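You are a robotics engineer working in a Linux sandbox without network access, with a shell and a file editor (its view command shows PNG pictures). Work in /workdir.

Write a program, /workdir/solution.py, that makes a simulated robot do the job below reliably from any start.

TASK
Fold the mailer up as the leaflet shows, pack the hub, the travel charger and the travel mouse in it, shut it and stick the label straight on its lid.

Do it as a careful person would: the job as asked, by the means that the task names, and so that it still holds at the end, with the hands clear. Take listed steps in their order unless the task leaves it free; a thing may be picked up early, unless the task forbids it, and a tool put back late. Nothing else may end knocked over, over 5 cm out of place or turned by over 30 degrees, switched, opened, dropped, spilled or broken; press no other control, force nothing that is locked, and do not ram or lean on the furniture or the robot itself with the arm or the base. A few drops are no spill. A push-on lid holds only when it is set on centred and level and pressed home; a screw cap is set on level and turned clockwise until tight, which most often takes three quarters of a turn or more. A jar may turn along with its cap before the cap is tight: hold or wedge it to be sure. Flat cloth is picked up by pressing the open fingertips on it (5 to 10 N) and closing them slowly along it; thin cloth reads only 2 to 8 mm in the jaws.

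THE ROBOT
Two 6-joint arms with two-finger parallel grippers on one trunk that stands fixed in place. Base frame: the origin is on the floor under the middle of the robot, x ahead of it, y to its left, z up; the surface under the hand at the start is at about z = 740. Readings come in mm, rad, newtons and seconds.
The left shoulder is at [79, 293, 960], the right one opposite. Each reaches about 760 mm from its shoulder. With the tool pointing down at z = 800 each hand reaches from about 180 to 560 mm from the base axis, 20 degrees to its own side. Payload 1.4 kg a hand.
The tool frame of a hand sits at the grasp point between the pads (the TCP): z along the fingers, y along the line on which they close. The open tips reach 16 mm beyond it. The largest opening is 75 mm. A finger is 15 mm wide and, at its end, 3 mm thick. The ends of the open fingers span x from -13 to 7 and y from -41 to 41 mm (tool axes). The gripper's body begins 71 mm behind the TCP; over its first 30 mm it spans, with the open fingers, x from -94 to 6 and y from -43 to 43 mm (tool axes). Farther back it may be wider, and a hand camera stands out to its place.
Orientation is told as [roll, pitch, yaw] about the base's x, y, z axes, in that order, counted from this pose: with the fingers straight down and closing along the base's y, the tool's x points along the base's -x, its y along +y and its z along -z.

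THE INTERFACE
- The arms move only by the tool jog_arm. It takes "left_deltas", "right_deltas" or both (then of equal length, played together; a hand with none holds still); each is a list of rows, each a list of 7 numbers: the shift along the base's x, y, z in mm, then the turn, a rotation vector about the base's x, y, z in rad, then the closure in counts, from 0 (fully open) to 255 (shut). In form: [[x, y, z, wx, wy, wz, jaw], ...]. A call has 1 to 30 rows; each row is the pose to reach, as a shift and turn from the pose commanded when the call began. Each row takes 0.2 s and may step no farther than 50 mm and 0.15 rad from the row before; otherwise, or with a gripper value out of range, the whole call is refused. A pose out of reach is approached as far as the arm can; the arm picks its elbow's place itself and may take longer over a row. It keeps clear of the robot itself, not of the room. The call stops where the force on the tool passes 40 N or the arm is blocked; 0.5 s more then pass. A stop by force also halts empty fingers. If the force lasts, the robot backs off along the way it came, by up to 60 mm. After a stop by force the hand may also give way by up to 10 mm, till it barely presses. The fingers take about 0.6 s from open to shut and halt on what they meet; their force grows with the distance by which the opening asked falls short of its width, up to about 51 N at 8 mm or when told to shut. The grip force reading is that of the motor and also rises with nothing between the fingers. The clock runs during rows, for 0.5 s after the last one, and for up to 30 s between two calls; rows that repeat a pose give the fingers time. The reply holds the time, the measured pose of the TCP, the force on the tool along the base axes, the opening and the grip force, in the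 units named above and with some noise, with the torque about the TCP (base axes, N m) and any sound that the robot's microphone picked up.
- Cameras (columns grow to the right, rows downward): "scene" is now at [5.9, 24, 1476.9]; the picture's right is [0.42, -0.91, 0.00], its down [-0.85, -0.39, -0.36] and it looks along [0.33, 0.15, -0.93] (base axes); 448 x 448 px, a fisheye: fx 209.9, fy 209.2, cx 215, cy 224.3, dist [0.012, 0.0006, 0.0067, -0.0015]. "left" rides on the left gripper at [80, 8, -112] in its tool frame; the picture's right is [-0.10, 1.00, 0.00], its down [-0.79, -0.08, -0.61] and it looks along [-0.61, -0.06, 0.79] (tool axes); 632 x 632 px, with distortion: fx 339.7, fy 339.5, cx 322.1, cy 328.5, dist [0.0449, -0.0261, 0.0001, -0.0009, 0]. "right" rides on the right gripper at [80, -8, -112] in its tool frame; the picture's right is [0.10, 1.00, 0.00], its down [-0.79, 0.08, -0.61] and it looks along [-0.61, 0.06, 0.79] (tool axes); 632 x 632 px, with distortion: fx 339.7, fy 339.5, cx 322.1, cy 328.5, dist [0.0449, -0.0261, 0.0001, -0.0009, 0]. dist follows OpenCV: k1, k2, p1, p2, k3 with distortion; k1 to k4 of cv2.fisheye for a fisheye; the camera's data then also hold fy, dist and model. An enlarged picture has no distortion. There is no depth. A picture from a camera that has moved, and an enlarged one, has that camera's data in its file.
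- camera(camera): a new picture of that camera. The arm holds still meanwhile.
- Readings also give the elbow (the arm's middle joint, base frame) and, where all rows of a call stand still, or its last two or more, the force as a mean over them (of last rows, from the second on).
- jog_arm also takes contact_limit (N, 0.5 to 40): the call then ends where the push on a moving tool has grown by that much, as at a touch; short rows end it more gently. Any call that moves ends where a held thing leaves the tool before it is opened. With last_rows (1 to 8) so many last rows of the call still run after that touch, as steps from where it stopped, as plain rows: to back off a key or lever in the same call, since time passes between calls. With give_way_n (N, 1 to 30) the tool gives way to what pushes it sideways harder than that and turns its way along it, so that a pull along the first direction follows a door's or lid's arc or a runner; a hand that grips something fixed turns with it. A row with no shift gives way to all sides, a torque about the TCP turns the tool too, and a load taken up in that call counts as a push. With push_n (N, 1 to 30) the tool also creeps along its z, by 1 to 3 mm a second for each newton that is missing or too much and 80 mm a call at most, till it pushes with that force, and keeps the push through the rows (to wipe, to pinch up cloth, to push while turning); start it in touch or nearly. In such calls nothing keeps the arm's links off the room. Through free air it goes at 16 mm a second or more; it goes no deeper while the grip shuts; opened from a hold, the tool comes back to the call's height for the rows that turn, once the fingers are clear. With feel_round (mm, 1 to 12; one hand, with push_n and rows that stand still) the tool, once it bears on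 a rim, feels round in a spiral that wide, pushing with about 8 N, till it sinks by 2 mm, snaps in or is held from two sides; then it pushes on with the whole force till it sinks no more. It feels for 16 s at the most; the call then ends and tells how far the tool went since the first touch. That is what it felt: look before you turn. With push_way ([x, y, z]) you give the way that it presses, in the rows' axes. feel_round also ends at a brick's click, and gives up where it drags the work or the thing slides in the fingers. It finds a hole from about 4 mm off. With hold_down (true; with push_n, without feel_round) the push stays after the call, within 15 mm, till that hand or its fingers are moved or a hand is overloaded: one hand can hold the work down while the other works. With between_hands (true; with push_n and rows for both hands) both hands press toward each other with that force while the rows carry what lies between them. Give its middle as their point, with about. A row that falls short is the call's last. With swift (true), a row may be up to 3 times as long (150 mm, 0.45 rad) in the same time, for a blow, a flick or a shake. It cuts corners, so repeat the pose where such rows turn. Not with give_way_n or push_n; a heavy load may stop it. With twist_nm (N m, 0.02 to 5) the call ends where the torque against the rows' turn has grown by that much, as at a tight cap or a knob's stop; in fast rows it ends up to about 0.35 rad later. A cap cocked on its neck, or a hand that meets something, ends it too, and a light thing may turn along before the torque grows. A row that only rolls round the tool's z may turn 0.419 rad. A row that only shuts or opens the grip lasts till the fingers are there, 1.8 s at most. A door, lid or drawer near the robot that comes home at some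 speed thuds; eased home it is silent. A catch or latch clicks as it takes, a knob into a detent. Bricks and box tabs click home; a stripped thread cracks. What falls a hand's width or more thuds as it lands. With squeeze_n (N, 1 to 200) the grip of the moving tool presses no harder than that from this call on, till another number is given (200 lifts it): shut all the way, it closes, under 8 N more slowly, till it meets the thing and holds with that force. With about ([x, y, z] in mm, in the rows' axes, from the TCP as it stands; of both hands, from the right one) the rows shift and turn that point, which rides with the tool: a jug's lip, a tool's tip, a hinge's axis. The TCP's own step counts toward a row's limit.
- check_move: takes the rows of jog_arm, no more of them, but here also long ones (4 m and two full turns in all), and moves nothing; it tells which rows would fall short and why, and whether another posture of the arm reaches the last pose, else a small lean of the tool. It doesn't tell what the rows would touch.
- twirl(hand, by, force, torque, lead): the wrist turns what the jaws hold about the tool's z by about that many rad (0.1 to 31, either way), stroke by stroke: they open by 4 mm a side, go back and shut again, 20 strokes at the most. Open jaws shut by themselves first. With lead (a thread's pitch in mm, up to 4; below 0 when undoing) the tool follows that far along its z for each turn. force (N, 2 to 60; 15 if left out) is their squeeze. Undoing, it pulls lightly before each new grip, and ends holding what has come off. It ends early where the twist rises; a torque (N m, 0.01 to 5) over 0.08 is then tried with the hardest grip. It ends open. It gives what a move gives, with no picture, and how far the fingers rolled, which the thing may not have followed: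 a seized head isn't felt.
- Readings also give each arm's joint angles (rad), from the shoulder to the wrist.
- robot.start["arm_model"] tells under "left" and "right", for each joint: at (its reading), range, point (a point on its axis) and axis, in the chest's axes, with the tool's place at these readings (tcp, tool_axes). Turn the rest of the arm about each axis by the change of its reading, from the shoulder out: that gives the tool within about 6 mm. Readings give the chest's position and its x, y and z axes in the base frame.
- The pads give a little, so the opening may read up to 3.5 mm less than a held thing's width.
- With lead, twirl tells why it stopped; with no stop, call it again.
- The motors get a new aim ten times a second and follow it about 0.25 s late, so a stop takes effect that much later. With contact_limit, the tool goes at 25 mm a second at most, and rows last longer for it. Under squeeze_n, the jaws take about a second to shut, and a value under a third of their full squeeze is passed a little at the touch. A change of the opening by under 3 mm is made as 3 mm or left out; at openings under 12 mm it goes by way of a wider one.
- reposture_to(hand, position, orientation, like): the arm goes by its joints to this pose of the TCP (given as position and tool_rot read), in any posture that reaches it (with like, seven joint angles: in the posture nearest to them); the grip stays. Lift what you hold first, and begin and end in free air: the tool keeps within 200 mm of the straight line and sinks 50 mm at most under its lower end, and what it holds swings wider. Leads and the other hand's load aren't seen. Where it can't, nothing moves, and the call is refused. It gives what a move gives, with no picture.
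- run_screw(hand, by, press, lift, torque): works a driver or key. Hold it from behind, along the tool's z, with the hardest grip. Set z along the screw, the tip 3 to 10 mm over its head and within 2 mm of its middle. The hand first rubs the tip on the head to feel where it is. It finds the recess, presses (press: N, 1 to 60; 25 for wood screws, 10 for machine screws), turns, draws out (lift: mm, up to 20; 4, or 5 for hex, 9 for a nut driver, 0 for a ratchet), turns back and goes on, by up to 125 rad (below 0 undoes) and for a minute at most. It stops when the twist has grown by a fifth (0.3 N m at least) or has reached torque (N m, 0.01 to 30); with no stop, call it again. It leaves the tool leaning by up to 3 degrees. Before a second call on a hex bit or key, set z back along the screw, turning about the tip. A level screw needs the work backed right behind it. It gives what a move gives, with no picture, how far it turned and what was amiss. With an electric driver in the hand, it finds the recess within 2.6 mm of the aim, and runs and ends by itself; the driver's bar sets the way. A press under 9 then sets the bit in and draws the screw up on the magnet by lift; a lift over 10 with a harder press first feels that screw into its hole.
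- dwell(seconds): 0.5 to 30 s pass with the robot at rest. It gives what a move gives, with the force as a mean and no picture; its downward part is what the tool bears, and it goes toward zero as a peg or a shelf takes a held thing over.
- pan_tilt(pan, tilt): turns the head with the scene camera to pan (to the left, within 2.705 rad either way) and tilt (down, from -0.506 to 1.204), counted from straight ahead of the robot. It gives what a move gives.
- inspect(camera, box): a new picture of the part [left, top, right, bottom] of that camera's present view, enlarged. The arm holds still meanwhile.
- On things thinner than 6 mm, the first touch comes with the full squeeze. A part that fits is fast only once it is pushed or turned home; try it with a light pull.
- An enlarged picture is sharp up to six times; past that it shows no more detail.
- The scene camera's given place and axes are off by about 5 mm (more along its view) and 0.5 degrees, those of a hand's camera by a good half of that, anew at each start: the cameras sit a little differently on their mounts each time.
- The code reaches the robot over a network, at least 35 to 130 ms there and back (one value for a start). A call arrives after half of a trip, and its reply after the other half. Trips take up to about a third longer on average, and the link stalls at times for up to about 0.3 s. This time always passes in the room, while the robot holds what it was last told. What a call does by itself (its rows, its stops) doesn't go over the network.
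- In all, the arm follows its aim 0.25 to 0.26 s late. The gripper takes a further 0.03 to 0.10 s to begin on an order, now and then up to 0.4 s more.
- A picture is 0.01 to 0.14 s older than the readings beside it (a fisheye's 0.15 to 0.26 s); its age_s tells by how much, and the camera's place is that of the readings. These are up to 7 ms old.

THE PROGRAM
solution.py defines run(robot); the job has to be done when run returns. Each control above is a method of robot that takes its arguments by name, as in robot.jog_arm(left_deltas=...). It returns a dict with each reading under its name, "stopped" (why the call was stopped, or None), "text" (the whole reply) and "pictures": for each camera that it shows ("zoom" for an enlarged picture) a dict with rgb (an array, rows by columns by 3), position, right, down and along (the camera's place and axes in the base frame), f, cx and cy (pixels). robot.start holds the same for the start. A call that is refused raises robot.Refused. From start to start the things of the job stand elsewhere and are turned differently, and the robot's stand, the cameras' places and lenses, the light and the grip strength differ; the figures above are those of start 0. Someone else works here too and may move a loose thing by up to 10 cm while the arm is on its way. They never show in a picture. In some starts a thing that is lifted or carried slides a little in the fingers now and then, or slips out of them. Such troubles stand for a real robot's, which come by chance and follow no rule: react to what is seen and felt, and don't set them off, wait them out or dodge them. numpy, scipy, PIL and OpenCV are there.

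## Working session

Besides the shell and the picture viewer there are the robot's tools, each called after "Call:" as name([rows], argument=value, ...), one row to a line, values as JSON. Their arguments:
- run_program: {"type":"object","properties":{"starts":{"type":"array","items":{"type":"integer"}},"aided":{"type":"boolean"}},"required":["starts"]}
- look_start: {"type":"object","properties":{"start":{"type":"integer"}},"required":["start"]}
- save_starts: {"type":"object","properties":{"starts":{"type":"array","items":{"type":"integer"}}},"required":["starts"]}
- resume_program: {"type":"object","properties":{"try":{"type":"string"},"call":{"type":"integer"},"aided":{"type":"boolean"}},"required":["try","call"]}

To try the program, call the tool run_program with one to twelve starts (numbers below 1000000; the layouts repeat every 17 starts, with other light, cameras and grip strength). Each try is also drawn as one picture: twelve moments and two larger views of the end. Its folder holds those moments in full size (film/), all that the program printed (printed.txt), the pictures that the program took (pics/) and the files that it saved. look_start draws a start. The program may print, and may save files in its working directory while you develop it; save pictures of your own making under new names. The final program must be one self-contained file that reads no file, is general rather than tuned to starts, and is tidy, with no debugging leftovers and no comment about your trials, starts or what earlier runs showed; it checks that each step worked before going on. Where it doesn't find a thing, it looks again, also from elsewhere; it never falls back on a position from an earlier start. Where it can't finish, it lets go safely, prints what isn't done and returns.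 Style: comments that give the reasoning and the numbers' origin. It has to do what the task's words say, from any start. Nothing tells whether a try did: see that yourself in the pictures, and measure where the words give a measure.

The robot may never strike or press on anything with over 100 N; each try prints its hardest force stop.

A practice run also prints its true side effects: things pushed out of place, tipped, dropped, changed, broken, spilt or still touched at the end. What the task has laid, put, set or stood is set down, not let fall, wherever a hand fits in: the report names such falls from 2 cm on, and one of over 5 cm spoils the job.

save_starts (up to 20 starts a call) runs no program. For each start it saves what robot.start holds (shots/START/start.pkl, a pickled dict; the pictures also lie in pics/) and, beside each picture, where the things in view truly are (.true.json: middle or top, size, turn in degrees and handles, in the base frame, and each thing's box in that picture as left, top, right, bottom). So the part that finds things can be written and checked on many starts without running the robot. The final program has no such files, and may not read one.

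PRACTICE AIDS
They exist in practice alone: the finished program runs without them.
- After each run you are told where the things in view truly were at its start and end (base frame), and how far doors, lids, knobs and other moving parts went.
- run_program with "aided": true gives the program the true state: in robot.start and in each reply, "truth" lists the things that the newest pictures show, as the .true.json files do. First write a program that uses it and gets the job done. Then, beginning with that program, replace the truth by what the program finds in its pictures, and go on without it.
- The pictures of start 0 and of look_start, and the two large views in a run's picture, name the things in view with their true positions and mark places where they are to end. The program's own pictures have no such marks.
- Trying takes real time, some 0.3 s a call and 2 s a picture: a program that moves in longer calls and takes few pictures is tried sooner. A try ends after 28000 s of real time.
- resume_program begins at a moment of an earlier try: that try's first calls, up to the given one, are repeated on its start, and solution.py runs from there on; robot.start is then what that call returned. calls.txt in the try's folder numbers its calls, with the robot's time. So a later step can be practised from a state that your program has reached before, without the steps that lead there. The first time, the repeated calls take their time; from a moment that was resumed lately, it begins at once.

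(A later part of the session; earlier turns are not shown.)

```bash
cd /workdir && cat src/d_blank.py && sed -n 120,196p src/d_sight.py
```

```text
# ---------------------------------------------------------------- the flat blank as a gauge
# The blank's outline is large, flat and known, so a picture of it tells where the camera was.

CELL = 4.0                          # the table is mapped in cells of this size, over the arms' reach
MAP_X, MAP_Y = np.arange(120, 800, CELL), np.arange(-680, 600, CELL)
# Logarithms of red/blue and red/green of the brown card, over those of the grey table.
CARD_TINT = np.array([0.52, 0.20])
# The corner of each open fingertip that is topmost in the hand camera's picture.
FINGER_ENDS = np.array([[5.5, -39.7, -0.3], [5.5, 39.7, -0.3]])


def grid(xs, ys, z):
    x, y = np.meshgrid(xs, ys, indexing="ij")
    return np.stack([x, y, np.full(x.shape, z)], -1)


def tints(logs):
    return np.stack([logs[..., 0] - logs[..., 2], logs[..., 0] - logs[..., 1]], -1)


def spot_blank(picture):
    """(x, y, heading) of the blank to a cell and a few degrees, and how much of it was seen."""
    tint = tints(picture.sample(picture.logs(), grid(MAP_X, MAP_Y, TABLE_Z)))
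    middle = tint[(MAP_X > 320) & (MAP_X < 680)][:, abs(MAP_Y + 50) < 450].reshape(-1, 2)
    tint -= np.nanpercentile(middle, 35, axis=0)
    card = (np.linalg.norm((tint - CARD_TINT) / [0.28, 0.10], axis=-1) < 1).astype(np.float32)
    reach = int(310 / CELL)
    card = cv2.copyMakeBorder(card, reach, reach, reach, reach, cv2.BORDER_CONSTANT)
    best = (0.0, None)
    for heading in range(-180, 180, 3):
        corners = OUTLINE @ about(UP, heading)[:2, :2].T / CELL + reach
        shape = cv2.fillPoly(np.zeros((2 * reach + 1,) * 2, np.float32), [corners[:, ::-1].round().astype(np.int32)], 1)
        # Card just outside the outline counts against a place.
        score = cv2.matchTemplate(card, (2 * shape - cv2.dilate(shape, np.ones((9, 9)))) / shape.sum(), cv2.TM_CCORR)
        i, j = np.unravel_index(score.argmax(), score.shape)
        if score[i, j] > best[0]:
            best = (score[i, j], np.array([MAP_X[i], MAP_Y[j], heading]))
    return best[1], best[0]


def find_outline(picture, logs, camera, reach):
    """Outline points of the blank, the pixels within reach where brown turns to grey, and the normals."""
    points, normals = edge_points(OUTLINE, 6.0)
    # Of a cut edge that faces the camera it is the lower rim that borders on the table.
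    points[:, 2] = np.where(np.sum((camera[:3, 3] - points) * normals, 1) > 0, 0, CARD)
    at = picture.pixels(points, camera)
    along = picture.pixels(points + np.cross(UP, normals), camera) - at
    across = unit(np.c_[-along[:, 1], along[:, 0]])
    steps = np.arange(-reach - 4, reach + 4.1, 0.5)
    lines = np.moveaxis(at[:, None] + across[:, None] * steps[:, None], -1, 0)[::-1]
    brown = map_coordinates(logs[..., 0] - logs[..., 2], lines, order=1, cval=np.nan)
    light = map_coordinates(logs[..., 1], lines, order=1)
    kernel = -np.arange(-8, 9) * np.exp(-np.arange(-8, 9) ** 2 / 12.5)
    drop = np.nan_to_num(sliding_window_view(brown, 17, 1) @ (kernel / kernel[:8].sum()))
    drop[light[:, 16:] < light[:, :-16] - 0.35] = 0         # that is the edge of a dark finger
    rows, top = np.arange(len(at)), drop.argmax(1).clip(1, drop.shape[1] - 2)
    before, peak, after = (drop[rows, top + k] for k in (-1, 0, 1))
    fine = 0.5 * (before - after) / (before - 2 * peak + after - 1e-9)
    good = (peak > 0.15) & (abs(fine) <= 0.6) & (before > 0) & (after > 0)
    # In the logarithms a blurred edge lies 0.3 pixels inside the card.
    found = at + across * (steps[top + 8] + fine / 2 + 0.3)[:, None]
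    return points[good], found[good], across[good]


def fit_outline(picture, camera_for, spread, reaches):
    """Fit the numbers that camera_for turns into the camera's pose in the blank's frame.

    Returns them with the covariance of that pose, or None if the outline wasn't found."""
    logs, spread = picture.logs(), np.asarray(spread, float)
    numbers = np.zeros(len(spread))
    for reach in reaches:
        points, found, across = find_outline(picture, logs, camera_for(numbers), reach)
        if len(points) < 70:                                # of some 250
            return None

        def misses(camera):
            return np.sum((picture.pixels(points, camera) - found) * across, 1)
        numbers = least_squares(lambda x: np.r_[misses(camera_for(x)), x / spread * reach ** 2 / 200], numbers,
                                loss="cauchy", f_scale=reach / 5, x_scale=spread, ftol=1e-4).x
    camera = camera_for(numbers)
    if np.median(abs(misses(camera))) > 0.6:
        return None
    slopes = np.array([(misses(camera @ nudge(step)) - misses(camera)) / 1e-4 for step in 1e-4 * np.eye(6)])
    return numbers, np.linalg.inv(slopes @ slopes.T) * 0.5 ** 2


def finger_end(picture, near):
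    """The pixel at the top of the dark fingertip near the given one; None against a dark ground."""
    zoom, half = 4, 16
    left, top = int(near[0]) - half, int(near[1]) - half
    patch = picture.rgb[top:top + 2 * half + 8, left:left + 2 * half].mean(-1)
    patch = cv2.resize(patch, None, fx=zoom, fy=zoom, interpolation=cv2.INTER_CUBIC)
    dark, light = np.percentile(patch[-8 * zoom:], 10), np.percentile(patch, 60)
    if light < 1.6 * dark:
        return None
    _, blobs, stats, _ = cv2.connectedComponentsWithStats((patch < (dark + light) / 2).astype(np.uint8))
    finger = 1 + stats[1:, cv2.CC_STAT_AREA].argmax()
    row = stats[finger, cv2.CC_STAT_TOP]
    columns = np.nonzero(blobs[row:row + 3 * zoom] == finger)[1]
    return np.array([left + (columns.mean() + 0.5) / zoom, top + row / zoom]) - 0.5 if row else None


def sight_blank(arm, picture, blank):
    """Learn about an arm's errors from its camera's picture of the blank, which lies at a known pose."""
    ends = [finger_end(picture, near) for near in picture.pixels(FINGER_ENDS, arm.camera_seat())]
    if all(end is not None for end in ends):
        arm.finger_ends.append(ends)
    guess = invert(blank) @ picture.frame
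    # At first the camera may be off by 8 degrees, which is 48 pixels.
    reaches = (50, 40, 30, 20, 10, 5, 3, 3) if len(arm.sightings) < 3 else (20, 10, 5, 3, 3)
    fit = fit_outline(picture, lambda x: guess @ nudge(x), [10, 10, 10, 0.08, 0.08, 0.08], reaches)
    if fit is None:
        return
    # The model of the arm is itself good to 0.3 mm and a thousandth of a rad.
    weights = np.linalg.cholesky(np.linalg.inv(fit[1] + np.diag([0.3] * 3 + [0.001] * 3) ** 2)).T
    arm.sightings.append((arm.joints - arm.slack, invert(blank @ guess @ nudge(fit[0])), weights))

    def misses(errors):
        seat, out = arm.camera_seat(errors), [(errors - USUAL) / SPREAD]
        for joints, into_camera, weight in arm.sightings:
            off = into_camera @ arm.tip_at(joints, errors) @ seat
            out.append(weight @ np.r_[off[:3, 3], off[2, 1], off[0, 2], off[1, 0]])
        if arm.finger_ends:
            out.append((picture.pixels(FINGER_ENDS, seat) - np.median(arm.finger_ends, 0)).ravel() / 0.3)
        return np.concatenate(out)
    arm.errors = least_squares(misses, arm.errors, loss="soft_l1", f_scale=2, x_scale=SPREAD, ftol=1e-3).x

    ring = cv2.dilate(blank, disc(40)) > cv2.dilate(blank, disc(12))
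    ground = np.nanmedian(layers[ring, :3], 0)
    plain = (layers[..., 3] < 0.09) & np.all(abs(layers[..., :3] - ground) < [0.6, 0.14, 0.07], -1)
    _, parts = cv2.connectedComponents(cv2.morphologyEx(np.uint8(plain), cv2.MORPH_OPEN, disc(8)), connectivity=4)
    bare = np.isin(parts, parts[ring]) & (parts > 0)
    return ground, bare.astype(np.uint8)


def find_edge(picture):
    """The x of the table's front edge from a hand's camera over it: the floor beyond is darker."""
    xs, y = np.arange(130, picture.frame[0, 3] + 10), picture.frame[1, 3]
    blue = picture.sample(picture.logs(), grid(xs, np.arange(y - 200, y + 200, 2.0), TABLE_Z))[..., 2]
    rise = np.nan_to_num(blue[2:] - blue[:-2]).clip(-0.4, 0.4).mean(1)
    return xs[rise.argmax() + 1] if rise.max() > 0.06 else None


# ---------------------------------------------------------------- the mailer as it is folded

def arm_balls(arm):
    """Balls (middle, radius) that cover an arm with its hand."""
    joints, tip = arm.chain(arm.joints)[1], arm.tip
    balls = [(middle, 50) for i in (1, 2, 3) for middle in np.linspace(joints[i], joints[i + 1], 6)]
    return balls + [(carry(tip, ball[:3]), ball[3]) for ball in [
        (-44, 0, -190, 45), (-44, 0, -140, 45), (-44, 0, -90, 55), (87, 0, -139, 25), (40, 0, -135, 15)]]


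def table_colour(picture, corners):
    """The table's colour in a picture, from along a polygon that lies mostly on it."""
    around = np.concatenate(np.linspace(corners, np.roll(corners, 1, 0), 8))
    seen = picture.sample(colours(picture), np.c_[around, np.full(len(around), TABLE_Z)])
    seen = seen[seen[:, 0] > np.nanpercentile(seen[:, 0], 80) - 0.4]        # without the dark fingers
    return np.r_[np.median(seen[:, 0]), np.percentile(seen[:, 1:], 30, axis=0)]


def brownness(picture, ground, edge=None, arms=()):
    """1 where a picture shows card, -1 where it doesn't, and 0 where an arm or a dark finger may hide some."""
    image = colours(picture, 0.6) - ground
    share = image[..., 1:] @ CARD_TINT / (CARD_TINT @ CARD_TINT)
    # Card seen at a grazing angle keeps only 0.4 of its tint, so an edge lies at half of what is near.
    half = np.clip(cv2.blur(cv2.dilate(share, np.ones((7, 7))), (5, 5)) / 2, 0.2, 0.5)
    brown = np.where(share > 2.5, -1, np.clip(2 * share / half - 2, -1, 1))     # beyond 2.5 it is orange
    hidden = cv2.dilate(((image[..., 0] < -0.75) & (share < 0.1)).astype(np.uint8), np.ones((5, 5)))
    for middle, radius in (ball for arm in arms for ball in arm_balls(arm)):
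        depth = carry(invert(picture.frame), middle)[2]
        cv2.circle(hidden, picture.pixels(middle).astype(int).tolist(), int(picture.data["f"] * radius / depth), 1, -1)
    if edge:
        # The room's floor beyond the table's edge is brownish too, and the robot's plate hides all up to x = 190.
        beyond = np.c_[rectangle(50, max(edge + 3, 190), -600, 600), [TABLE_Z] * 4]
        cv2.fillConvexPoly(hidden, np.int32(picture.pixels(beyond)), 1)
    return np.where(hidden, 0, brown).astype(np.float32)


def silhouette(picture, place, folds):
    frames = panel_frames(on_table(*place), folds)
    shape = np.zeros(picture.rgb.shape[:2], np.uint8)
    for name, (_, _, _, corners) in PANELS.items():
        slab = np.c_[np.r_[corners, corners], np.repeat([0, CARD], len(corners))]
        hull = cv2.convexHull(np.int32(16 * picture.pixels(carry(frames[name], slab))))
        cv2.fillConvexPoly(shape, hull, 1, shift=4)
    return shape


def fit_mailer(picture, brown, place, folds, loose):
    """The place, and the angles of the loose panels, with which the mailer's silhouette covers the brown.

    Also returns the share of it that does."""
    def state(x):
        turned = {name: folds.get(name, 0) + by for name, by in zip(loose, x[3:])}
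        return place + x[:3] * [1, 1, 0.4], {**folds, **turned}

    def score(x):
        # A panel whose angle doesn't show keeps the one expected.
        return brown[silhouette(picture, *state(x)) > 0].sum() - 2 * abs(x[3:]).sum()
    ways = np.eye(3 + len(loose))
    x = climb(score, np.r_[ways, -np.diff(ways[3:], axis=0)])       # next panels may turn against each other
    covered = brown[silhouette(picture, *state(x)) > 0]
    return *state(x), np.sum(covered > 0) / max(np.sum(covered != 0), 0.3 * len(covered), 1)
```

```bash
cd /workdir && sed -n 1,135p src/f_fold.py && cat src/i_job.py && cat dev/harness.py && cat dev/stub.py
```

```text
# ---------------------------------------------------------------- the tray
# A crease takes about 2 N at a panel's edge. Held bent for some seconds, it springs back to 0.6 of
# that bend; so each wall and flap is bent to about 140 degrees in order to stand by itself.
# Places are in the mailer's frame and follow from its measures. The hands' yaws and leans are those
# at which their bodies and cameras clear the panels, the table and each other.

FORWARD = PANELS["front"][2]        # from the lid toward the front wall
WORK_Y = 40.0                       # where a hand works on the front wall: near the holder's line, or the blank turns


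def folded(panel, point, folds, flat="floor"):
    """Where the folds put a point of the flat blank while one panel stays on the table."""
    frames = panel_frames(np.eye(4), folds)
    return carry(invert(frames[flat]) @ frames[panel], point)


def hook(edge, way, tilt, depth, lean, opening):
    """The step that puts the outer fingertip a depth past the edge of a panel which stands at a tilt."""
    slant = min(lean, 90 - tilt)        # the pad bears on the edge, or the tip on the face
    return edge - depth * (way * sin(slant) + UP * cos(slant)), lean, opening


def across(way, tilt, force):
    """A force square to a tilted panel, folding it further."""
    return force * (UP * cos(tilt) - way * sin(tilt))


def rolled(side):
    """The folds of a finished side wall."""
    return {("outer", side): 90, ("rim", side): 80, ("inner", side): 100,
            ("front ear", side): 90, ("back ear", side): 90}


def sprung(side):
    """The folds of a side wall that was let go before it had latched."""
    return {**rolled(side), ("outer", side): 70, ("rim", side): 60, ("inner", side): 60}


def under_tuck(side, back, lid, inboard=20.0):
    """The step that has a hand's shut fingers under the tuck flap, from its side."""
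    # While the flap is low it rides on the fingers' slanting edge, well above their ends.
    below = np.interp(back + lid, [0, 60, 90, 110], [25, 17, 8, 3])
    return (folded("tuck", [242, side * (TUCK_Y - inboard), -below], {"back": back, "lid": lid}),
            mirrored(side, np.interp(back, [50, 110], [-10, 60]), np.interp(back, [80, 140], [50, 30]),
                     np.interp(back, [20, 70], [68, 90])))


class Folder(Packer):
    """Steps 1 to 5 of the leaflet. One hand works while the other holds the mailer."""

    def lead(self, arm, way, axes, steps, speed=70.0, push=(0, 0, 0)):
        """Lead the fingertip that is outermost along a way through steps (place, lean against the way, opening)."""
        pad = np.array([0, np.sign(axes[:, 1] @ way) / 2, 0])
        poses = [self.spot(place, about(np.cross(UP, way), lean) @ axes, gap * pad) for place, lean, gap in steps]
        return self.move(arm, poses, speed, self.in_room(push), [step[2] for step in steps])

    def stroke(self, arm, steps, speed=100.0, push=(0, 0, 0)):
        """Lead the shut fingers' ends through steps (place, axes)."""
        return self.move(arm, [self.spot(*step) for step in steps], speed, self.in_room(push), 0)

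    def has_card(self, arm):
        return 1.2 < arm.gap < 4.5      # the pads give, so card reads 2.1 to 2.7

    def let_go(self, arm, opening=30, away=(0, 0, 55)):
        """Stop pushing, open the jaws, draw the hand away and bring it beside the mailer."""
        here = arm.tip
        self.move(arm, [here] * 3 + [pose(self.in_room(away)) @ here], 120, opening=[arm.opening] + [opening] * 3)
        self.move(arm, [self.beside(arm)], 200)

    # ------------------------------------------------------------ front and back walls

    def lever(self, arm):
        """How far beyond the table's edge the robot's plate lets a fingertip press on the blank, and that pose."""
        # Over an edge that lies right under the plate, the hand reaches in flatter.
        lean, toward = (np.interp(self.edge, [160, 195], ends) for ends in ((48, 38), (168, 145)))
        axes = mirrored(arm.side, 85, lean, toward)
        joints = arm.posture(pose([self.edge + 20, self.place[1], TABLE_Z], axes))
        for beyond in range(30, 3, -1):
            target = pose([self.edge - beyond, self.place[1] + arm.side * 60, TABLE_Z + CARD], axes)
            joints = arm.solve(target, arm.goal if joints is None else joints)[0]
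            if off_plate(arm.asked(joints, np.zeros(3)), 0) > 3:
                break
        return beyond, target

    def prise(self, side):
        """No finger gets under flat card. So tip the blank over the table's edge, put one under its
        raised end, and bend the back crease with that."""
        arm, holder, outward = self.arms[side], self.arms[-side], np.interp(self.place[0], [250, 330], [5, 17])
        axes = mirrored(side, -outward, 52, 90 - outward)

        def under(back, lid=0.0, inboard=25.0):
            # The jaws stay open: on the lower finger's pad the card doesn't slide off sideways.
            place = folded("tuck", [234, side * (TUCK_Y - inboard), -22], {"back": back, "lid": lid})
            return self.spot(place, axes, (0, side * FULL_OPENING / 2, 0))
        # A tilt of one in four is enough; at one in two the blank slides. A short lever is pressed
        # harder, and the blank then comes to rest against the underside of the hand.
        beyond, lever = self.lever(holder)
        lever = pose(-beyond / 4 * UP) @ lever
        self.stand_by(holder, arm)
        self.hop({holder: (pose([40, 0, 28]) @ lever, 0)}, 45)
        self.move(holder, [pose([5, 0, 6 + beyond / 4]) @ lever], 60)
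        self.move(holder, [lever] * 2, 30, [(0, 0, 0), -np.interp(beyond, [8, 25], [18, 1.5]) * UP])
        trace(self, "tipped", holder)
        self.move(arm, [pose(80 * UP) @ under(15, 0, -45), under(15, 0, -20), under(15)], 150, opening=FULL_OPENING)
        trace(self, "under", arm)
        self.move(holder, [lever, pose([10, 0, 15]) @ lever, pose([45, 0, 45]) @ lever], 50)
        toward = np.interp(self.edge, [150, 250], [125, 95])
        self.hold(holder, (22, -side * 40), mirrored(-side, 90, 30, toward), 14, 45)
        self.move(arm, [under(30, 3), under(44, 8)], 120)
        self.rest(2)
        trace(self, "prised", arm)
        self.folds = {"floor": 0, "back": 18, "lid": 6}
        self.survey("back")
        bent, self.folds = self.folds["back"] > 14, {"floor": 4, "back": 14}
        self.move(arm, [under(28, 2), under(12), under(12, 0, -40)], 120)
        self.unhold(holder)
        self.expect(bent, "the back crease didn't bend")

    def crease_front(self, arm):
        """With the back wall held down the floor stands off the table, and a finger gets under the front wall."""
        axes, down = mirrored(arm.side, 90), hand(0, 22, 0)[:, 2]

        def at(reach, back, front, depth=0.0):
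            return folded("front", [-FLOOR_X - reach, arm.side * WORK_Y, depth], {"back": back, "front": front}, "back")
        steps = [(at(WALL + 8, 0, 0) + 70 * UP, 10, 70), (at(WALL + 7, 0, 0) + 5 * UP, 22, 70)]
        self.lead(arm, FORWARD, axes, steps, 120)
        trace(self, "under", arm)
        # Floor and wall rise as one, till they are steep enough for the hand to grip the wall.
        steps = [(at(WALL - max(0, 6 - back / 7), back, 0) + depth * down, 22, opening)
                 for back, depth, opening in [(6, 12, 60), (20, 15, 50), (35, 16, 40), (50, 18, 30), (66, 19, 20)]]
        self.lead(arm, FORWARD, axes, steps, 90)
        self.lead(arm, FORWARD, axes, [(at(38, 66, 0, CARD / 2), 24, 0)] * 3)
        trace(self, "gripped", arm)
        self.expect(self.has_card(arm), "the front wall isn't in the jaws")
        # The wall stays steep in the jaws while the floor goes back down, so the crease between them bends.
# ---------------------------------------------------------------- the job

# Where the mailer lies for each part of the work.
Stations = namedtuple("Stations", "opening walls first_side second_side rest")


class Job(Labeller):
    """The steps in their order."""

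    def __init__(self, robot):
        super().__init__(robot)
        self.stations = None
        self.prise_side = None          # the hand that opens the blank
        self.wall_side = None           # the hand that raises the front and back walls
        self.first = None               # the side wall that is folded first

    def look_round(self):
        self.gauge()
        trace(self, "gauged")
        self.measure_edge()
        self.chart()

    def plan(self):
        """Choose a place for each step, and the hands that work in it. Returns the points that the hands pass."""
        # Each step is planned with the grip by which the mailer is then taken to the next one's place.
        def walls(side, first):
            return lambda job: (job.raise_walls(side), job.grip_back(job.arms[-first], job.place))

        def first_side(first):
            return lambda job: (job.first_side(first, job.place), job.grip_front(job.arms[first], job.place))

        def second_side(job):
            job.second_side(-self.first, job.place)
            job.grip_front(job.arms[RIGHT], job.place)

        def lid(job):
            job.fold_flaps(job.place)
            job.tuck_in()
        brink = np.array([(max(self.edge + FLOOR_X - OVERHANG, NEAREST), y, 0) for y in range(-150, 131, 10)])
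        ways = {side: self.station(lambda job: job.prise(side), OUTLINE, self.place, brink) for side in (RIGHT, LEFT)}
        # Under the plate, each mm more of lever that a hand can get counts much.
        self.prise_side = min(ways, key=lambda side: ways[side].cost - 40 * self.lever(self.arms[-side])[0])
        choices = [ways[self.prise_side]]
        ways = {(side, first): self.station(walls(side, first), OUTLINE, choices[0].place)
                for side in SIDES for first in SIDES}
        sides = {first: min((RIGHT, LEFT), key=lambda side: ways[side, first].cost) for first in SIDES}
        then = {first: self.station(first_side(first), WALLS_SHAPE, ways[sides[first], first].place) for first in SIDES}
        self.first = min(SIDES, key=lambda first: ways[sides[first], first].cost + then[first].cost)
        self.wall_side = sides[self.first]
        choices += [ways[self.wall_side, self.first], then[self.first]]
        for step in (second_side, lid):
            choices.append(self.station(step, BOX_SHAPE, choices[-1].place))
        trace(self, "note", self.wall_side, self.first, *((np.round(c.cost), c.place) for c in choices))
        self.expect(all(choice.cost < np.inf for choice in choices), "there is no room to fold the mailer")
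        self.stations = Stations(*(choice.place for choice in choices))
        return np.vstack([choice.points for choice in choices])

    def make_room(self):
        """Put aside the goods that lie where the hands or the mailer will pass."""
        points, needed = self.plan(), np.zeros_like(patch(OUTLINE))
        needed[cells(points[points[:, 2] < TABLE_Z + GOODS_HEIGHT + 15])] = 1
        flat = [self.place, *self.route(self.place, self.stations.opening), self.stations.walls]
        for way, shape in ((flat, OUTLINE), (self.stations[1:], WALLS_SHAPE)):
            for start, goal in zip(way, way[1:]):
                for place in np.linspace(start, start + shift(start, goal), 8):
                    needed |= patch(placed(place, shape))
        for name in GOODS[::-1]:
            self.set_aside(name, cv2.dilate(needed, disc(16)))
        self.park(*self.arms.values())
        self.find_blank()

    def open_blank(self):
        """Give the back crease a first bend, so that pressing on one half of the blank lifts the other."""
        self.slide(self.stations.opening, [6, 12, 3])
        self.prise(self.prise_side)
        self.park(*self.arms.values())
        self.locate()

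    def stand_walls(self):
        if "front" not in self.folds:
            self.slide(self.stations.walls, [8, 10, 3])
        self.raise_walls(self.wall_side)

    def bring_to_rest(self):
        """Move the tray to where it is packed and shut, while it is still light."""
        if np.any(abs(shift(self.place, self.stations.rest)) > [12, 20, 5]):
            self.grip_front(self.arms[RIGHT], self.stations.rest)
            self.let_go(self.arms[RIGHT])

    def steps(self):
        return [
            ("finding the things", self.look_round),
            ("making room", self.make_room),
            ("opening the blank", self.open_blank),
            ("the front and back walls", self.stand_walls),
            ("the first side wall", lambda: self.first_side(self.first, self.stations.first_side)),
            ("the second side wall", lambda: self.second_side(-self.first, self.stations.second_side)),
            ("moving the tray", self.bring_to_rest),
            *((f"packing the {name}", lambda name=name: self.pack(name)) for name in GOODS),
            ("the lid's flaps", lambda: self.fold_flaps(self.stations.rest)),
            ("shutting the lid", lambda: self.shut(self.stations.rest)),
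            ("the label", self.stick_label)]


def run(robot):
    job = Job(robot)
    steps = job.steps()
    for done, (_, step) in enumerate(steps):
        try:
            job.insist(step)
        except (Stuck, robot.Refused) as trouble:
            with suppress(Stuck, robot.Refused):
                job.withdraw()
            print(f"Stopped, as {trouble}. Not done: {', '.join(name for name, _ in steps[done:])}.")
            return
    print("The mailer is folded, packed, shut and labelled.")
"""dev only: loads src/*.py, adds checkpoints + logging"""
import glob,os,pickle,time,sys
for f in sorted(glob.glob('/workdir/src/*.py')): exec(compile(open(f).read(),f,'exec'))
np.set_printoptions(precision=1,suppress=True,linewidth=200)
SH={'front wall':'F','back wall':'B','lid':'lid','tuck flap':'tuck','left front ear':'LFe','right front ear':'RFe','left back ear':'LBe','right back ear':'RBe','left outer wall':'Lo','left wall top':'Lt','left inner wall':'Li','right outer wall':'Ro','right wall top':'Rt','right inner wall':'Ri','left lid wing':'Lw','right lid wing':'Rw'}
def log(*a):
    with open('log.txt','a') as f: print(*a,file=f)
class Counted:
    def __init__(s,r,n): s._r=r;s.n=n;s.Refused=r.Refused;s.start=r.start;s.truth=r.start.get('truth');s.t=r.start.get('t');s.calls=[]
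    def __getattr__(s,k):
        def f(**kw):
            r=getattr(s._r,k)(**kw);s.n+=1;s.truth=r.get('truth',s.truth);s.t=r.get('t',s.t)
            for l in r['text'].split('\n'):
                if k=='check_move': continue
                if 'of reach' in l or 'so far' not in l and ('sound' in l or 'heard' in l or 'stop' in l or 'short' in l): log('   #',s.n,l)
            return r
        return f
def truth(job):
    o=[]
    for t in job.robot.truth or []:
        n=t['name']
        if n=='mailer': o.insert(0,'box %d,%d,%d'%tuple(t['centre'])+f" h{wrap(t['yaw']+90):.0f}"+(f" TILT {t['tilt']}" if t['tilt'] else ''))
        elif 'now' in t and n[7:] in SH and abs(t['now'])>.9: o.append(f"{SH[n[7:]]}={t['now']:.0f}")
    if not any(x.startswith('B=') for x in o):
        for t in job.robot.truth or []:
            if t['name'].endswith('back ear') and job.place is not None:
                a=np.array(t['axis'])*(1 if 'left' in t['name'] else -1)@job.box[:3,:3];o.append(f'B~{np.degrees(np.arctan2(a[2],a[0])):.0f}');break
    if not any(x.startswith('F=') for x in o):
        for t in job.robot.truth or []:
            if t['name'].endswith('front ear') and job.place is not None:
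                a=np.array(t['axis'])*(1 if 'left' in t['name'] else -1)@job.box[:3,:3];o.append(f'F~{np.degrees(np.arctan2(-a[2],a[0])):.0f}');break
    return ' '.join(o[:1]+sorted(o[1:]))
def state(job,tag,*arms):
    o=f'[{job.robot.n}] {tag}: '+truth(job)
    for a in arms:
        B=invert(job.box)
        o+=f' | {a.name[0]} off {(B@a.tip)[:3,3]-(B@a.aim)[:3,3]} F {a.force.round().astype(int)} g{a.gap}'
    log(o)
def snap(job,tag,w=230,c=(20,0,20),hands=()):
    p=job.look(carry(job.box,np.array(c)+[[0,w,0],[0,-w,0]]));keep(job,p,tag);tr=list(job.robot.truth or [])
    for s in hands:
        keep(job,job.look_from(job.arms[s]),tag+'_'+job.arms[s].name[0]);tr+=[t for t in job.robot.truth or [] if t['name'] not in [x['name'] for x in tr]]
    job.robot.truth=tr
    state(job,tag);return p
def keep(job,p,tag):
    os.makedirs('snaps',exist_ok=True);n=f'snaps/{job.robot.n:04d}_{tag}'
    cv2.imwrite(n+'.png',p.rgb[...,::-1])
    pickle.dump(dict(data={k:v for k,v in p.data.items() if k!='rgb'},frame=p.frame,truth=job.robot.truth,place=job.place,folds=dict(getattr(job,'folds',{})),arms={s:dict(joints=a.joints,slack=a.slack,errors=a.errors,gap=a.gap,goal=a.goal) for s,a in job.arms.items()}),open(n+'.pkl','wb'))
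def ck(job,tag):
    job.rest();r=job.robot;job.robot=None;C=job.__class__;job.__class__=Job
    os.makedirs('/workdir/ck',exist_ok=True)
    key='%s_%s_%s'%(job.reply['t'],job.reply['left_position'],job.reply['right_position'])
    pickle.dump((job,r.n),open(f'/workdir/ck/{os.path.basename(os.getcwd())}_{r.n}_t{job.reply["t"]}.pkl','wb'));job.robot=r;job.__class__=C
    log('CHECKPOINT',tag,os.path.basename(os.getcwd()),r.n)
JOB=[]
def begin(robot,cls):
    r=begin_(robot,cls);JOB[:]=[r[0]];return r
def begin_(robot,cls):
    if robot.start.get('t',1)==0: return cls(Counted(robot,0)),True
    st=os.path.basename(os.getcwd()).split('_')[1]
    c=sorted(glob.glob(f'/workdir/ck/*_{st}_*.pkl'),key=lambda f:(abs(float(f.split('_t')[-1][:-4])-robot.start['t']),-os.path.getmtime(f)))
    job,n=pickle.load(open(c[0],'rb'));job.__class__=cls;job.robot=Counted(robot,n);log('RESUMED',c[0],robot.start['t']);job.note(robot.start)
    for a in job.arms.values(): a.give=.35;a.low[2]=STRETCHED
    job.__dict__.setdefault('filled_without',{});job.__dict__.setdefault('fallen',set())
    if type(getattr(job,'stations',None)) is tuple: job.stations=Stations(*job.stations)
    return job,False

def tipzoom(job,a,tag,pt=(0,0,0),w=50):
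    p=Picture(job.robot.start['pictures'][a.name]) if a.name in job.robot.start.get('pictures',{}) else Picture(pickle.load(open('/workdir/shots/0/start.pkl','rb'))['pictures'][a.name])
    u,v=p.pixels(pt,a.camera_seat())
    keep(job,Picture(job.robot.inspect(camera=a.name,box=[int(u-w),int(v-w),int(u+w),int(v+w)])['pictures']['zoom'],a.tip@a.camera_seat()),tag)

def ang(job,name):
    for t in job.robot.truth or []:
        if t['name']=='mailer '+name: return t['now']
    return float('nan')
def tplace(job):
    for t in job.robot.truth or []:
        if t['name']=='mailer': return np.array([*t['centre'][:2],wrap(t['yaw']+90)])+getattr(job,'off',np.array([4,-5.4,-.4]))

def safe(f):
    def run(robot):
        try: f(robot)
        except Exception as e:
            import traceback
            log('EXC',repr(e),[(os.path.basename(x.filename)[:3],x.lineno) for x in traceback.extract_tb(e.__traceback__)][1:])
            if JOB: snap(JOB[0],'exc',hands=SIDES);state(JOB[0],'exc',*JOB[0].arms.values());log([(invert(JOB[0].box)@a.tip)[:3,3] for a in JOB[0].arms.values()])
    return run

def zoomat(job,a,tag,pt,w=50):
    """zoom of a hand camera at a point of the mailer's frame"""
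    p=Picture(pickle.load(open('/workdir/shots/1/start.pkl','rb'))['pictures'][a.name],a.tip@a.camera_seat())
    u,v=np.clip(p.pixels(carry(job.box,pt)),w,632-w)
    keep(job,Picture(job.robot.inspect(camera=a.name,box=[int(u-w),int(v-w),int(u+w),int(v+w)])['pictures']['zoom'],p.frame),tag)
def fine(job,side='left'):
    a=[ang(job,side+n) for n in(' outer wall',' wall top',' inner wall')];c=np.cumsum(a)
    log('   fine',a,'tab y %.1f z %.1f'%(FLOOR_Y+[57,7,58]@cos(c),1.4+[57,7,58]@sin(c)))
def thing(job,name):
    for t in job.robot.truth or []:
        if t['name']==name: return np.array([*t['centre'][:2],t['yaw']])+getattr(job,'off',np.array([4,-5.4,-.4]))
def tlog(job,*names):
    log('   ',*[f"{t['name']} {t['centre']} yaw {t['yaw']} tilt {t['tilt']} z{t['foot_top_z']};" for t in job.robot.truth or [] if t['name'] in names])

SNAP=set();TRIES=[2]
def fmt(a):
    if isinstance(a,(float,np.floating)): return f'{a:.2f}'
    if isinstance(a,(tuple,list)): return '('+','.join(map(fmt,a))+')'
    return str(a)
def pn(n): return n if isinstance(n,str) else ('L' if n[1]>0 else 'R')+n[0]
def mine(job,t):
    """a true place in the program's frame"""
    M=getattr(job,'M',np.eye(4));p=carry(M,t['centre'])
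    return np.r_[p[:2],t['yaw']+bearing(M[:3,0])+(t['name']!='hub')*90]
def align(job):
    m=[t for t in job.robot.truth or [] if t['name']=='mailer']
    if m: job.M=job.box@invert(on_table(*m[0]['centre'][:2],m[0]['yaw']+90))
def err(job,name,place):
    for t in job.robot.truth or []:
        if t['name']==name and place is not None:
            e=place-mine(job,t);e[2]=wrap(e[2],180);return f'err{e}'
    return 'err?'
def trace(job,tag,*args):
    if "play" in job.__dict__: return
    arms=[a for a in args if isinstance(a,Arm)];pics=[a for a in args if isinstance(a,Picture)];rest=[a for a in args if not isinstance(a,(Arm,Picture))]
    for p in pics: keep(job,p,tag.replace(' ','_'))
    n=job.robot.n
    if tag=='gauged': return align(job)
    if tag=='seek': return log(f'[{n}] seek',args[0],fmt(args[1]),err(job,args[0],args[1][1]))
    if tag=='sight': return log(f'[{n}] sight',*map(fmt,rest),err(job,rest[0],None if rest[2] is None else job.things[rest[0]]+rest[2]))
    if tag=='survey': return log(f'[{n}] survey',job.place,err(job,'mailer',job.place),fmt(rest[1]),*[f'{pn(k)}:{job.folds[k]:.0f}' for k in rest[0]],'|',truth(job))
    if tag in('label','slip'):
        T={t['name']:t for t in job.robot.truth or []};e=''
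        if 'label' in T and 'mailer' in T: m,l=T['mailer'],T['label'];e=f"true {about(UP,-m['yaw']-90)@(np.array(l['centre'])-m['centre'])} {wrap(l['yaw']-m['yaw'])}"
        return log(f'[{n}] label',*map(fmt,rest),e)
    if tag in('lag','dragged','note'): return log(f'[{n}]',tag,*map(fmt,rest))
    if tag in SNAP or tag=='trouble' or '*' in SNAP:
        tr=[]
        for nm,p in [('',job.look(carry(job.box,np.array([20,0,20])+[[0,260,0],[0,-260,0]])))]:
            keep(job,p,tag.replace(' ','_'));tr=list(job.robot.truth or [])
        for a in arms:
            keep(job,job.look_from(a),tag.replace(' ','_')+'_'+a.name[0]);tr+=[t for t in job.robot.truth or [] if t['name'] not in [x['name'] for x in tr]]
        job.robot.truth=tr
    state(job,' '.join([tag]+list(map(fmt,rest))),*arms)
def go(robot,upto=99,snap=(),cls=None):
    SNAP.clear();SNAP.update(snap)
    j,fresh=begin(robot,cls or Job)
    for i,(n,f) in enumerate(j.steps()):
        if getattr(j,'stage',0)<=i<=upto:
            log(f'--- {i} {n} [{j.robot.n}] t={j.robot.t}');(j.insist(f,TRIES[0]) if i>0 else f());j.stage=i+1;ck(j,n)
    return j
def jump(robot,stage,upto=99,snap=(),cls=None):
    """go on from a moment that is no checkpoint (hands clear)"""
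    SNAP.clear();SNAP.update(snap);j,_=begin(robot,cls or Job)
    for a in j.arms.values(): a.goal=a.joints.copy();a.opening=a.gap;j.anchor(a)
    for i,(n,f) in enumerate(j.steps()):
        if stage<=i<=upto:
            log(f'--- {i} {n} [{j.robot.n}] t={j.robot.t}');j.insist(f,TRIES[0]);j.stage=i+1;ck(j,n)
import sys;sys.path.insert(0,'/workdir/dev')
from aid import *
TRIES[0]=3
@safe
def run(robot): go(robot,snap={'tipped'})
```

```bash
cd /workdir && ls runs | grep -E '^12[6-9]_' ; for d in runs/129_*; do echo == $d; grep -vE 'seek|CHECKPOINT|---' $d/log.txt | cut -c1-220 | tail -14; done | head -120
```

```text
126_start143
127_start155
127_start163
127_start164
127_start165
127_start166
127_start167
127_start172
127_start182
128_start172
129_start124
129_start128
129_start138
129_start144
129_start155
129_start172
== runs/129_start124
   miss [-39.2 -18.7  13.6]
[469] after: box 249,-2,742 h1 B~13 F~-0
EXP 13 3 [244.9  -5.4   1.6]
      l [260.  172.2   1.3] off [ 0.7 -1.3 -1.5] F[ 2. -1. 16.] r [ 270.6 -196.4    1.5] off [ 0.1  0.  -1.3] F[ 1.  3. 10.]
      l [365.9 250.2   1.3] off [-28.1 -11.7  -0. ] F[-6. -4. 12.] r [ 385.8 -113.3    0.8] off [-7.3 -5.2 -0.7] F[-4. -2. 12.]
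[482] after: box 353,70,742 h-1 B~13 F~-0
   miss [-5.3 -2.3 -0.4]
[497] after: box 245,-4,742 h1 B~13 F~-0
EXP 8 6 [241.   -7.5   1.6]
      l [254.3 169.8   1.5] off [-0.7 -1.4 -1.3] F[-1. -0. 10.] r [ 265.9 -196.6    2.1] off [-0.3  2.1 -0.7] F[-1. -0.  2.]
      l [392.2 263.3   1.6] off [-2.2  1.3  0.1] F[-5. -3. 10.] r [409.6 -96.1   1.5] off [16.2 11.8 -0.7] F[-2. -1.  0.]
[512] after: box 345,82,742 h-4 B~12 F~-0
   miss [-13.4   9.6  -3.4]
[527] after: box 251,0,742 h0 B~13 F~-0
== runs/129_start128
[352] after: box 243,-5,742 h-1 B~13 F~-0
EXP 13 3 [242.9  -6.3  -1.3]
      l [265.2 178.8   1.2] off [-1.6  0.5 -1.6] F[ 1. -2. 16.] r [ 257.3 -192.     1.3] off [-0.2 -0.3 -1.5] F[ 3.  2. 15.]
      l [377.7 176.7   1.4] off [-20.2   2.    0.1] F[-5.  1. 11.] r [ 376.5 -196.6    1. ] off [-22.1  -1.3  -0.2] F[-6. -1. 11.]
[364] after: box 359,-9,742 h1 F~-0
   miss [ 1.4 -0.9  0.7]
[380] after: box 241,-10,742 h1 B~13 F~-0
EXP 8 6 [240.9 -11.3   0.7]
      l [258.3 174.2   1.5] off [ 0.7  0.2 -1.3] F[ 2. -2. 12.] r [ 263.2 -195.     1.2] off [ 0.8  1.  -1.6] F[-1. -0.  8.]
      l [400.3 174.1   1.5] off [ 1.7 -1.   0.1] F[-5.  0.  7.] r [ 401.6 -194.     1.1] off [ 3.3  0.9 -0.1] F[-4. -1.  5.]
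[396] after: box 353,-9,742 h0 F~-0
   miss [-4.6 -0.9 -0.3]
   # 408 right hand out of reach, approached as far as the arm can: row 1 (row 1: the arm would meet the robot's body; short by 5.0 mm and 0.0 rad)
[413] after: box 245,-7,742 h0 B~13 F~-0
== runs/129_start138
   miss [-49.5   1.8  -2.9]
[402] after: box 236,-10,742 h0 B~13 F~-0
EXP 13 3 [229.1 -13.3   0.1]
      l [247.6 170.3   2. ] off [ 0.2 -1.1 -0.8] F[-0.  0.  9.] r [ 247.7 -198.     0.6] off [-0.3  0.6 -2.2] F[ 1.  2. 13.]
      l [375.2 172.2   1.1] off [-16.7  -3.1  -0.8] F[-7.  0. 10.] r [ 355.2 -199.     0.5] off [-36.6  -4.3  -0.1] F[-8.  2. 15.]
[418] after: box 361,-10,742 h1 F~-0
   miss [ 3.6 -3.1  1.1]
[434] after: box 245,-10,742 h1 B~13 F~-0
EXP 8 6 [238.1 -13.3   1.1]
      l [253.8 173.4   2. ] off [ 0.1  1.4 -0.8] F[-0.  1.  6.] r [ 260.2 -196.3    1.3] off [-1.1  1.7 -1.5] F[-0. -0.  4.]
      l [394.9 174.8   1.7] off [ 3.6 -0.5 -0.3] F[-5. -0.  7.] r [ 393.6 -191.4    1.2] off [ 2.9  3.4 -0. ] F[-4. -1.  5.]
[450] after: box 348,-6,742 h-1 F~-0
   miss [-9.5  0.8 -0.9]
[465] after: box 248,-8,742 h-1 B~13 F~-0
== runs/129_start144
   miss [-43.2  17.2 -15.9]
[355] after: box 251,1,742 h0 B~13
EXP 13 3 [246.3  -4.    0.1]
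      l [265.4 178.7   1. ] off [-0.3 -2.  -1.8] F[-0. -0.  2.] r [ 266.3 -187.5    1.7] off [-0.3  1.7 -1.1] F[ 1.  0. 11.]
      l [379.2 183.4   0.7] off [-15.5  -2.   -0.3] F[-6.  0. 10.] r [ 372.2 -184.8    0.6] off [-22.4  -0.1  -1.1] F[-6. -1. 11.]
[371] after: box 372,5,742 h2 F~-0
   miss [12.8  0.3  2.1]
[387] after: box 238,-4,742 h-1 B~13
EXP 8 6 [233.4  -9.   -0.9]
      l [255.8 175.5   0.6] off [ 0.7  0.8 -2.2] F[-1. -1.  8.] r [ 249.7 -195.5    2.2] off [ 0.6 -0.2 -0.6] F[0. 0. 2.]
      l [396.3 189.6   0.9] off [0.8 3.7 0.3] F[-5.  0.  7.] r [ 416.3 -179.6    1.4] off [20.3  4.6 -0.8] F[-4. -1.  1.]
[403] after: box 319,22,742 h-17 B~13 F~-0
   miss [-40.2  17.2 -16.9]
[419] after: box 258,5,742 h-1 B~13 F~-0
== runs/129_start155
   # 388 right hand out of reach, approached as far as the arm can: row 5 (row 5: the arm would meet the robot's body; short by 6.0 mm and 0.0 rad)
[393] after: box 262,-19,742 h2 B~13 F~-0
EXP 13 3 [261.8 -19.    2.1]
      l [276.6 166.2   1.4] off [ 1.3 -0.1 -1.4] F[-0.  0.  8.] r [ 290.  -203.4    0.8] off [-0.3  0.1 -2. ] F[ 2.  1. 16.]
      l [384.  175.7   0.9] off [-12.1  -0.1  -0.5] F[-6.  1. 10.] r [ 366.9 -199.     0.5] off [-28.1  -4.8  -0.3] F[-7. -0. 13.]
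[409] after: box 352,-13,742 h3 F~-0
   miss [-4.7 -2.8  3.1]
[424] after: box 242,-11,742 h1 B~13 F~-0
EXP 8 6 [241.8 -11.    1.1]
      l [259.2 172.8   1.8] off [ 2.1 -1.7 -1. ] F[-1.  1.  1.] r [ 264.5 -193.3    1.6] off [-0.6  2.1 -1.2] F[ 0. -1.  2.]
      l [410.9 169.7   0.2] off [13.4 -5.3 -1.6] F[-2.  1.  1.] r [ 406.7 -193.3    1.4] off [ 9.7  1.7 -0.2] F[-4. -0.  5.]
[440] after: box 339,-12,742 h2 F~-0
   miss [-17.7  -1.8   2.1]
[456] after: box 239,-14,742 h0 B~13 F~-0
== runs/129_start172
[414] after: box 235,-15,742 h0 B~12 F~-0
EXP 13 3 [228.5 -14.2   0.5]
      l [244.9 170.2   1.7] off [-0.2 -0.5 -1.1] F[-0.  0. 11.] r [ 249.2 -198.3    0.9] off [ 0.4  1.  -1.9] F[-1. -1.  8.]
      l [372.8 175.3   1.1] off [-21.3  -0.   -0.6] F[-7.  0. 11.] r [ 359.2 -198.4    0.6] off [-34.7  -3.7  -0.2] F[-7.  0. 15.]
[430] after: box 376,-15,742 h0 F~-0
   miss [17.  -2.9  0.5]
   # 439 right hand out of reach, approached as far as the arm can: row 5 (row 5: the arm would meet the robot's body; short by 8.0 mm and 0.0 rad)
[444] after: box 243,-12,742 h1 B~12 F~-0
EXP 8 6 [236.5 -11.1   1.5]
      l [251.4 175.3   1.8] off [ 1.1  0.7 -1. ] F[ 1. -2. 10.] r [ 260.  -195.4    2.2] off [-1.  -0.2 -0.6] F[-0. -1.  1.]
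      l [397.8 174.1   1.6] off [ 4.  -1.  -0.3] F[-5.  1.  6.] r [ 413.7 -189.     0.2] off [20.8  6.  -2.1] F[-2. -0.  1.]
[460] after: box 349,-6,742 h-8 B~12 F~-0
   miss [-10.1   5.9  -7.5]
[476] after: box 238,-12,742 h-1 B~12 F~-0
```

```bash
cd /workdir && grep -n "drag\|locate()\|survey(" src/*.py | grep -v "^src/e_move" ; cat dev/aid.py | head -30; cat dev/ed.py
```

```text
src/a_base.py:7:3. The blank is dragged to the table's edge and opened, and walls, ears and double side walls are folded.
src/e_bench.py:215:            return self.survey(*(name for name in ("floor", "back") if name in self.folds))
src/e_bench.py:217:        return self.survey("lid", *((name, side) for side in unlatched for name in ("outer", "rim")))
src/e_bench.py:219:    def survey(self, *loose):
src/e_pack.py:200:        self.survey("lid")
src/e_pack.py:215:        self.survey("lid")
src/f_fold.py:113:        self.survey("back")
src/f_fold.py:213:        self.survey("lid")
src/f_fold.py:222:            self.survey("lid")
src/f_fold.py:386:        self.survey("lid")
src/f_fold.py:400:        self.survey("lid")
src/g_shut.py:82:                self.survey("lid", "tuck", ("wing", side))
src/g_shut.py:85:        """Within 6 mm of the front wall the charger would stop the tuck flap; if so, a fingertip drags it back."""
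src/g_shut.py:104:            self.survey("lid")
src/g_shut.py:168:        self.survey()
src/h_label.py:129:        """Dab the label on all over, from its middle out; a wiping finger would drag it."""
src/h_label.py:155:            self.drag(place, SHUT_BOX)
src/h_label.py:156:            self.survey()
src/h_label.py:162:        self.survey()
src/h_label.py:174:        self.survey()
src/i_job.py:77:        self.locate()
from harness import *
import harness
def sub(p,a,b,n=1):
    p='/workdir/src/'+p+'.py' if '/' not in p else p
    s=open(p).read();assert a in s,(p,a);open(p,'w').write(s.replace(a,b) if n==0 else s.replace(a,b,n))
def redef(p,name,new):
    """replace a whole def (method or function)"""
    import re
    p='/workdir/src/'+p+'.py';s=open(p).read();m=re.search(r'^( *)def '+name+r'\(.*\n(?:(?:\1 +.*)?\n)*',s,re.M);assert m,name
    body=m[0].rstrip('\n');open(p,'w').write(s[:m.start()]+new.strip('\n')+(m[0][len(body):] if new.strip() else '')+s[m.end():])
```

```bash
cd /workdir && grep -B4 -A3 'passed its limit' runs/129_start155/log.txt runs/129_start144/log.txt runs/127_start155/log.txt | cut -c1-330 | head -80
```

```text
runs/129_start155/log.txt-[232] seek hub (0.39,[424.2 353.3 -31.6]) err[-0.7 -0.1 -0.7]
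runs/129_start155/log.txt-CHECKPOINT making room 129_start155 235
runs/129_start155/log.txt---- 2 opening the blank [235] t=300.1
runs/129_start155/log.txt-[251] dragged [375.2  27.  -78.2] [238.5 -10.    0. ]
runs/129_start155/log.txt:   # 261 stopped in row 2 (left hand): the force on the tool passed its limit at 40 N (the readings are from after the stop); the commanded pose is now the measured one
runs/129_start155/log.txt-[269] dragged [319.7  18.8 -41. ] [238.5 -10.    0. ]
runs/129_start155/log.txt-   # 278 left hand out of reach, approached as far as the arm can: row 6 (row 6: the arm would meet the robot's body; short by 4.0 mm and 0.0 rad)
runs/129_start155/log.txt-   # 280 left hand out of reach, approached as far as the arm can: row 2 (row 2: the arm would meet the robot's body; short by 35.0 mm and 0.122 rad)
--
runs/129_start144/log.txt-[304] after: box 367,9,742 h-3 F~-0
runs/129_start144/log.txt-   miss [ 7.8  4.3 -2.9]
runs/129_start144/log.txt-   # 317 right hand out of reach, approached as far as the arm can: row 2 (row 2: the arm would meet the robot's body; short by 16.0 mm and 0.07 rad)
runs/129_start144/log.txt-   # 318 right hand out of reach, approached as far as the arm can: row 2 (row 2: the arm would meet the robot's body; short by 13.0 mm and 0.052 rad)
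runs/129_start144/log.txt:   # 318 stopped in row 3 (right hand): the force on the tool passed its limit at 64 N (the readings are from after the stop); the commanded pose is now the measured one
runs/129_start144/log.txt-[324] after: box 238,-1,742 h-1 B~13
runs/129_start144/log.txt-EXP 8 1 [233.4  -6.   -0.9]
runs/129_start144/log.txt-      l [256.1 176.4   1.7] off [ 1.1 -1.6 -1.1] F[ 0. -0.  1.] r [ 249.3 -189.9    2.3] off [ 0.3  2.2 -0.5] F[-0.  0.  1.]
--
runs/127_start155/log.txt-[232] seek hub (0.40,[424.  345.4 -32.8]) err[ 0.  -1.  -0.9]
runs/127_start155/log.txt-CHECKPOINT making room 127_start155 235
runs/127_start155/log.txt---- 2 opening the blank [235] t=296.9
runs/127_start155/log.txt-[251] dragged [373.3  27.1 -78.4] [239.5 -10.    0. ]
runs/127_start155/log.txt:   # 264 stopped in row 5 (left hand): the force on the tool passed its limit at 52 N (the readings are from after the stop); the commanded pose is now the measured one
runs/127_start155/log.txt-[270] dragged [318.8  18.5 -41.5] [239.5 -10.    0. ]
runs/127_start155/log.txt-   # 283 left hand out of reach, approached as far as the arm can: row 2 (row 2: the arm would meet the robot's body; short by 14.0 mm and 0.052 rad)
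runs/127_start155/log.txt-[288] dragged [228.4  -5.6  -5.2] [239.5 -10.    0. ]
```

```bash
cd /workdir && ls runs/127_start155 | head; grep -n "" runs/127_start155/calls.txt | sed -n '1,5p' | cut -c1-300; for r in runs/12[0-7]_start*; do [ -f $r/log.txt ] && echo -n "$r $(grep -c 'passed its limit' $r/log.txt) ; "; done
```

```text
calls.txt
film
film.png
log.txt
pics
printed.txt
snaps
solution.py
1:1 0.8 s reposture_to
2:2 1.7 s reposture_to
3:3 4.6 s jog_arm
4:4 6.0 s pan_tilt
5:5 7.1 s dwell
runs/120_start143 0 ; runs/121_start143 0 ; runs/123_start143 0 ; runs/124_start143 0 ; runs/125_start143 0 ; runs/126_start143 0 ; runs/127_start155 1 ; runs/127_start163 0 ; runs/127_start164 0 ; runs/127_start165 0 ; runs/127_start166 0 ; runs/127_start167 0 ; runs/127_start172 0 ; runs/127_start182 0 ; 
```

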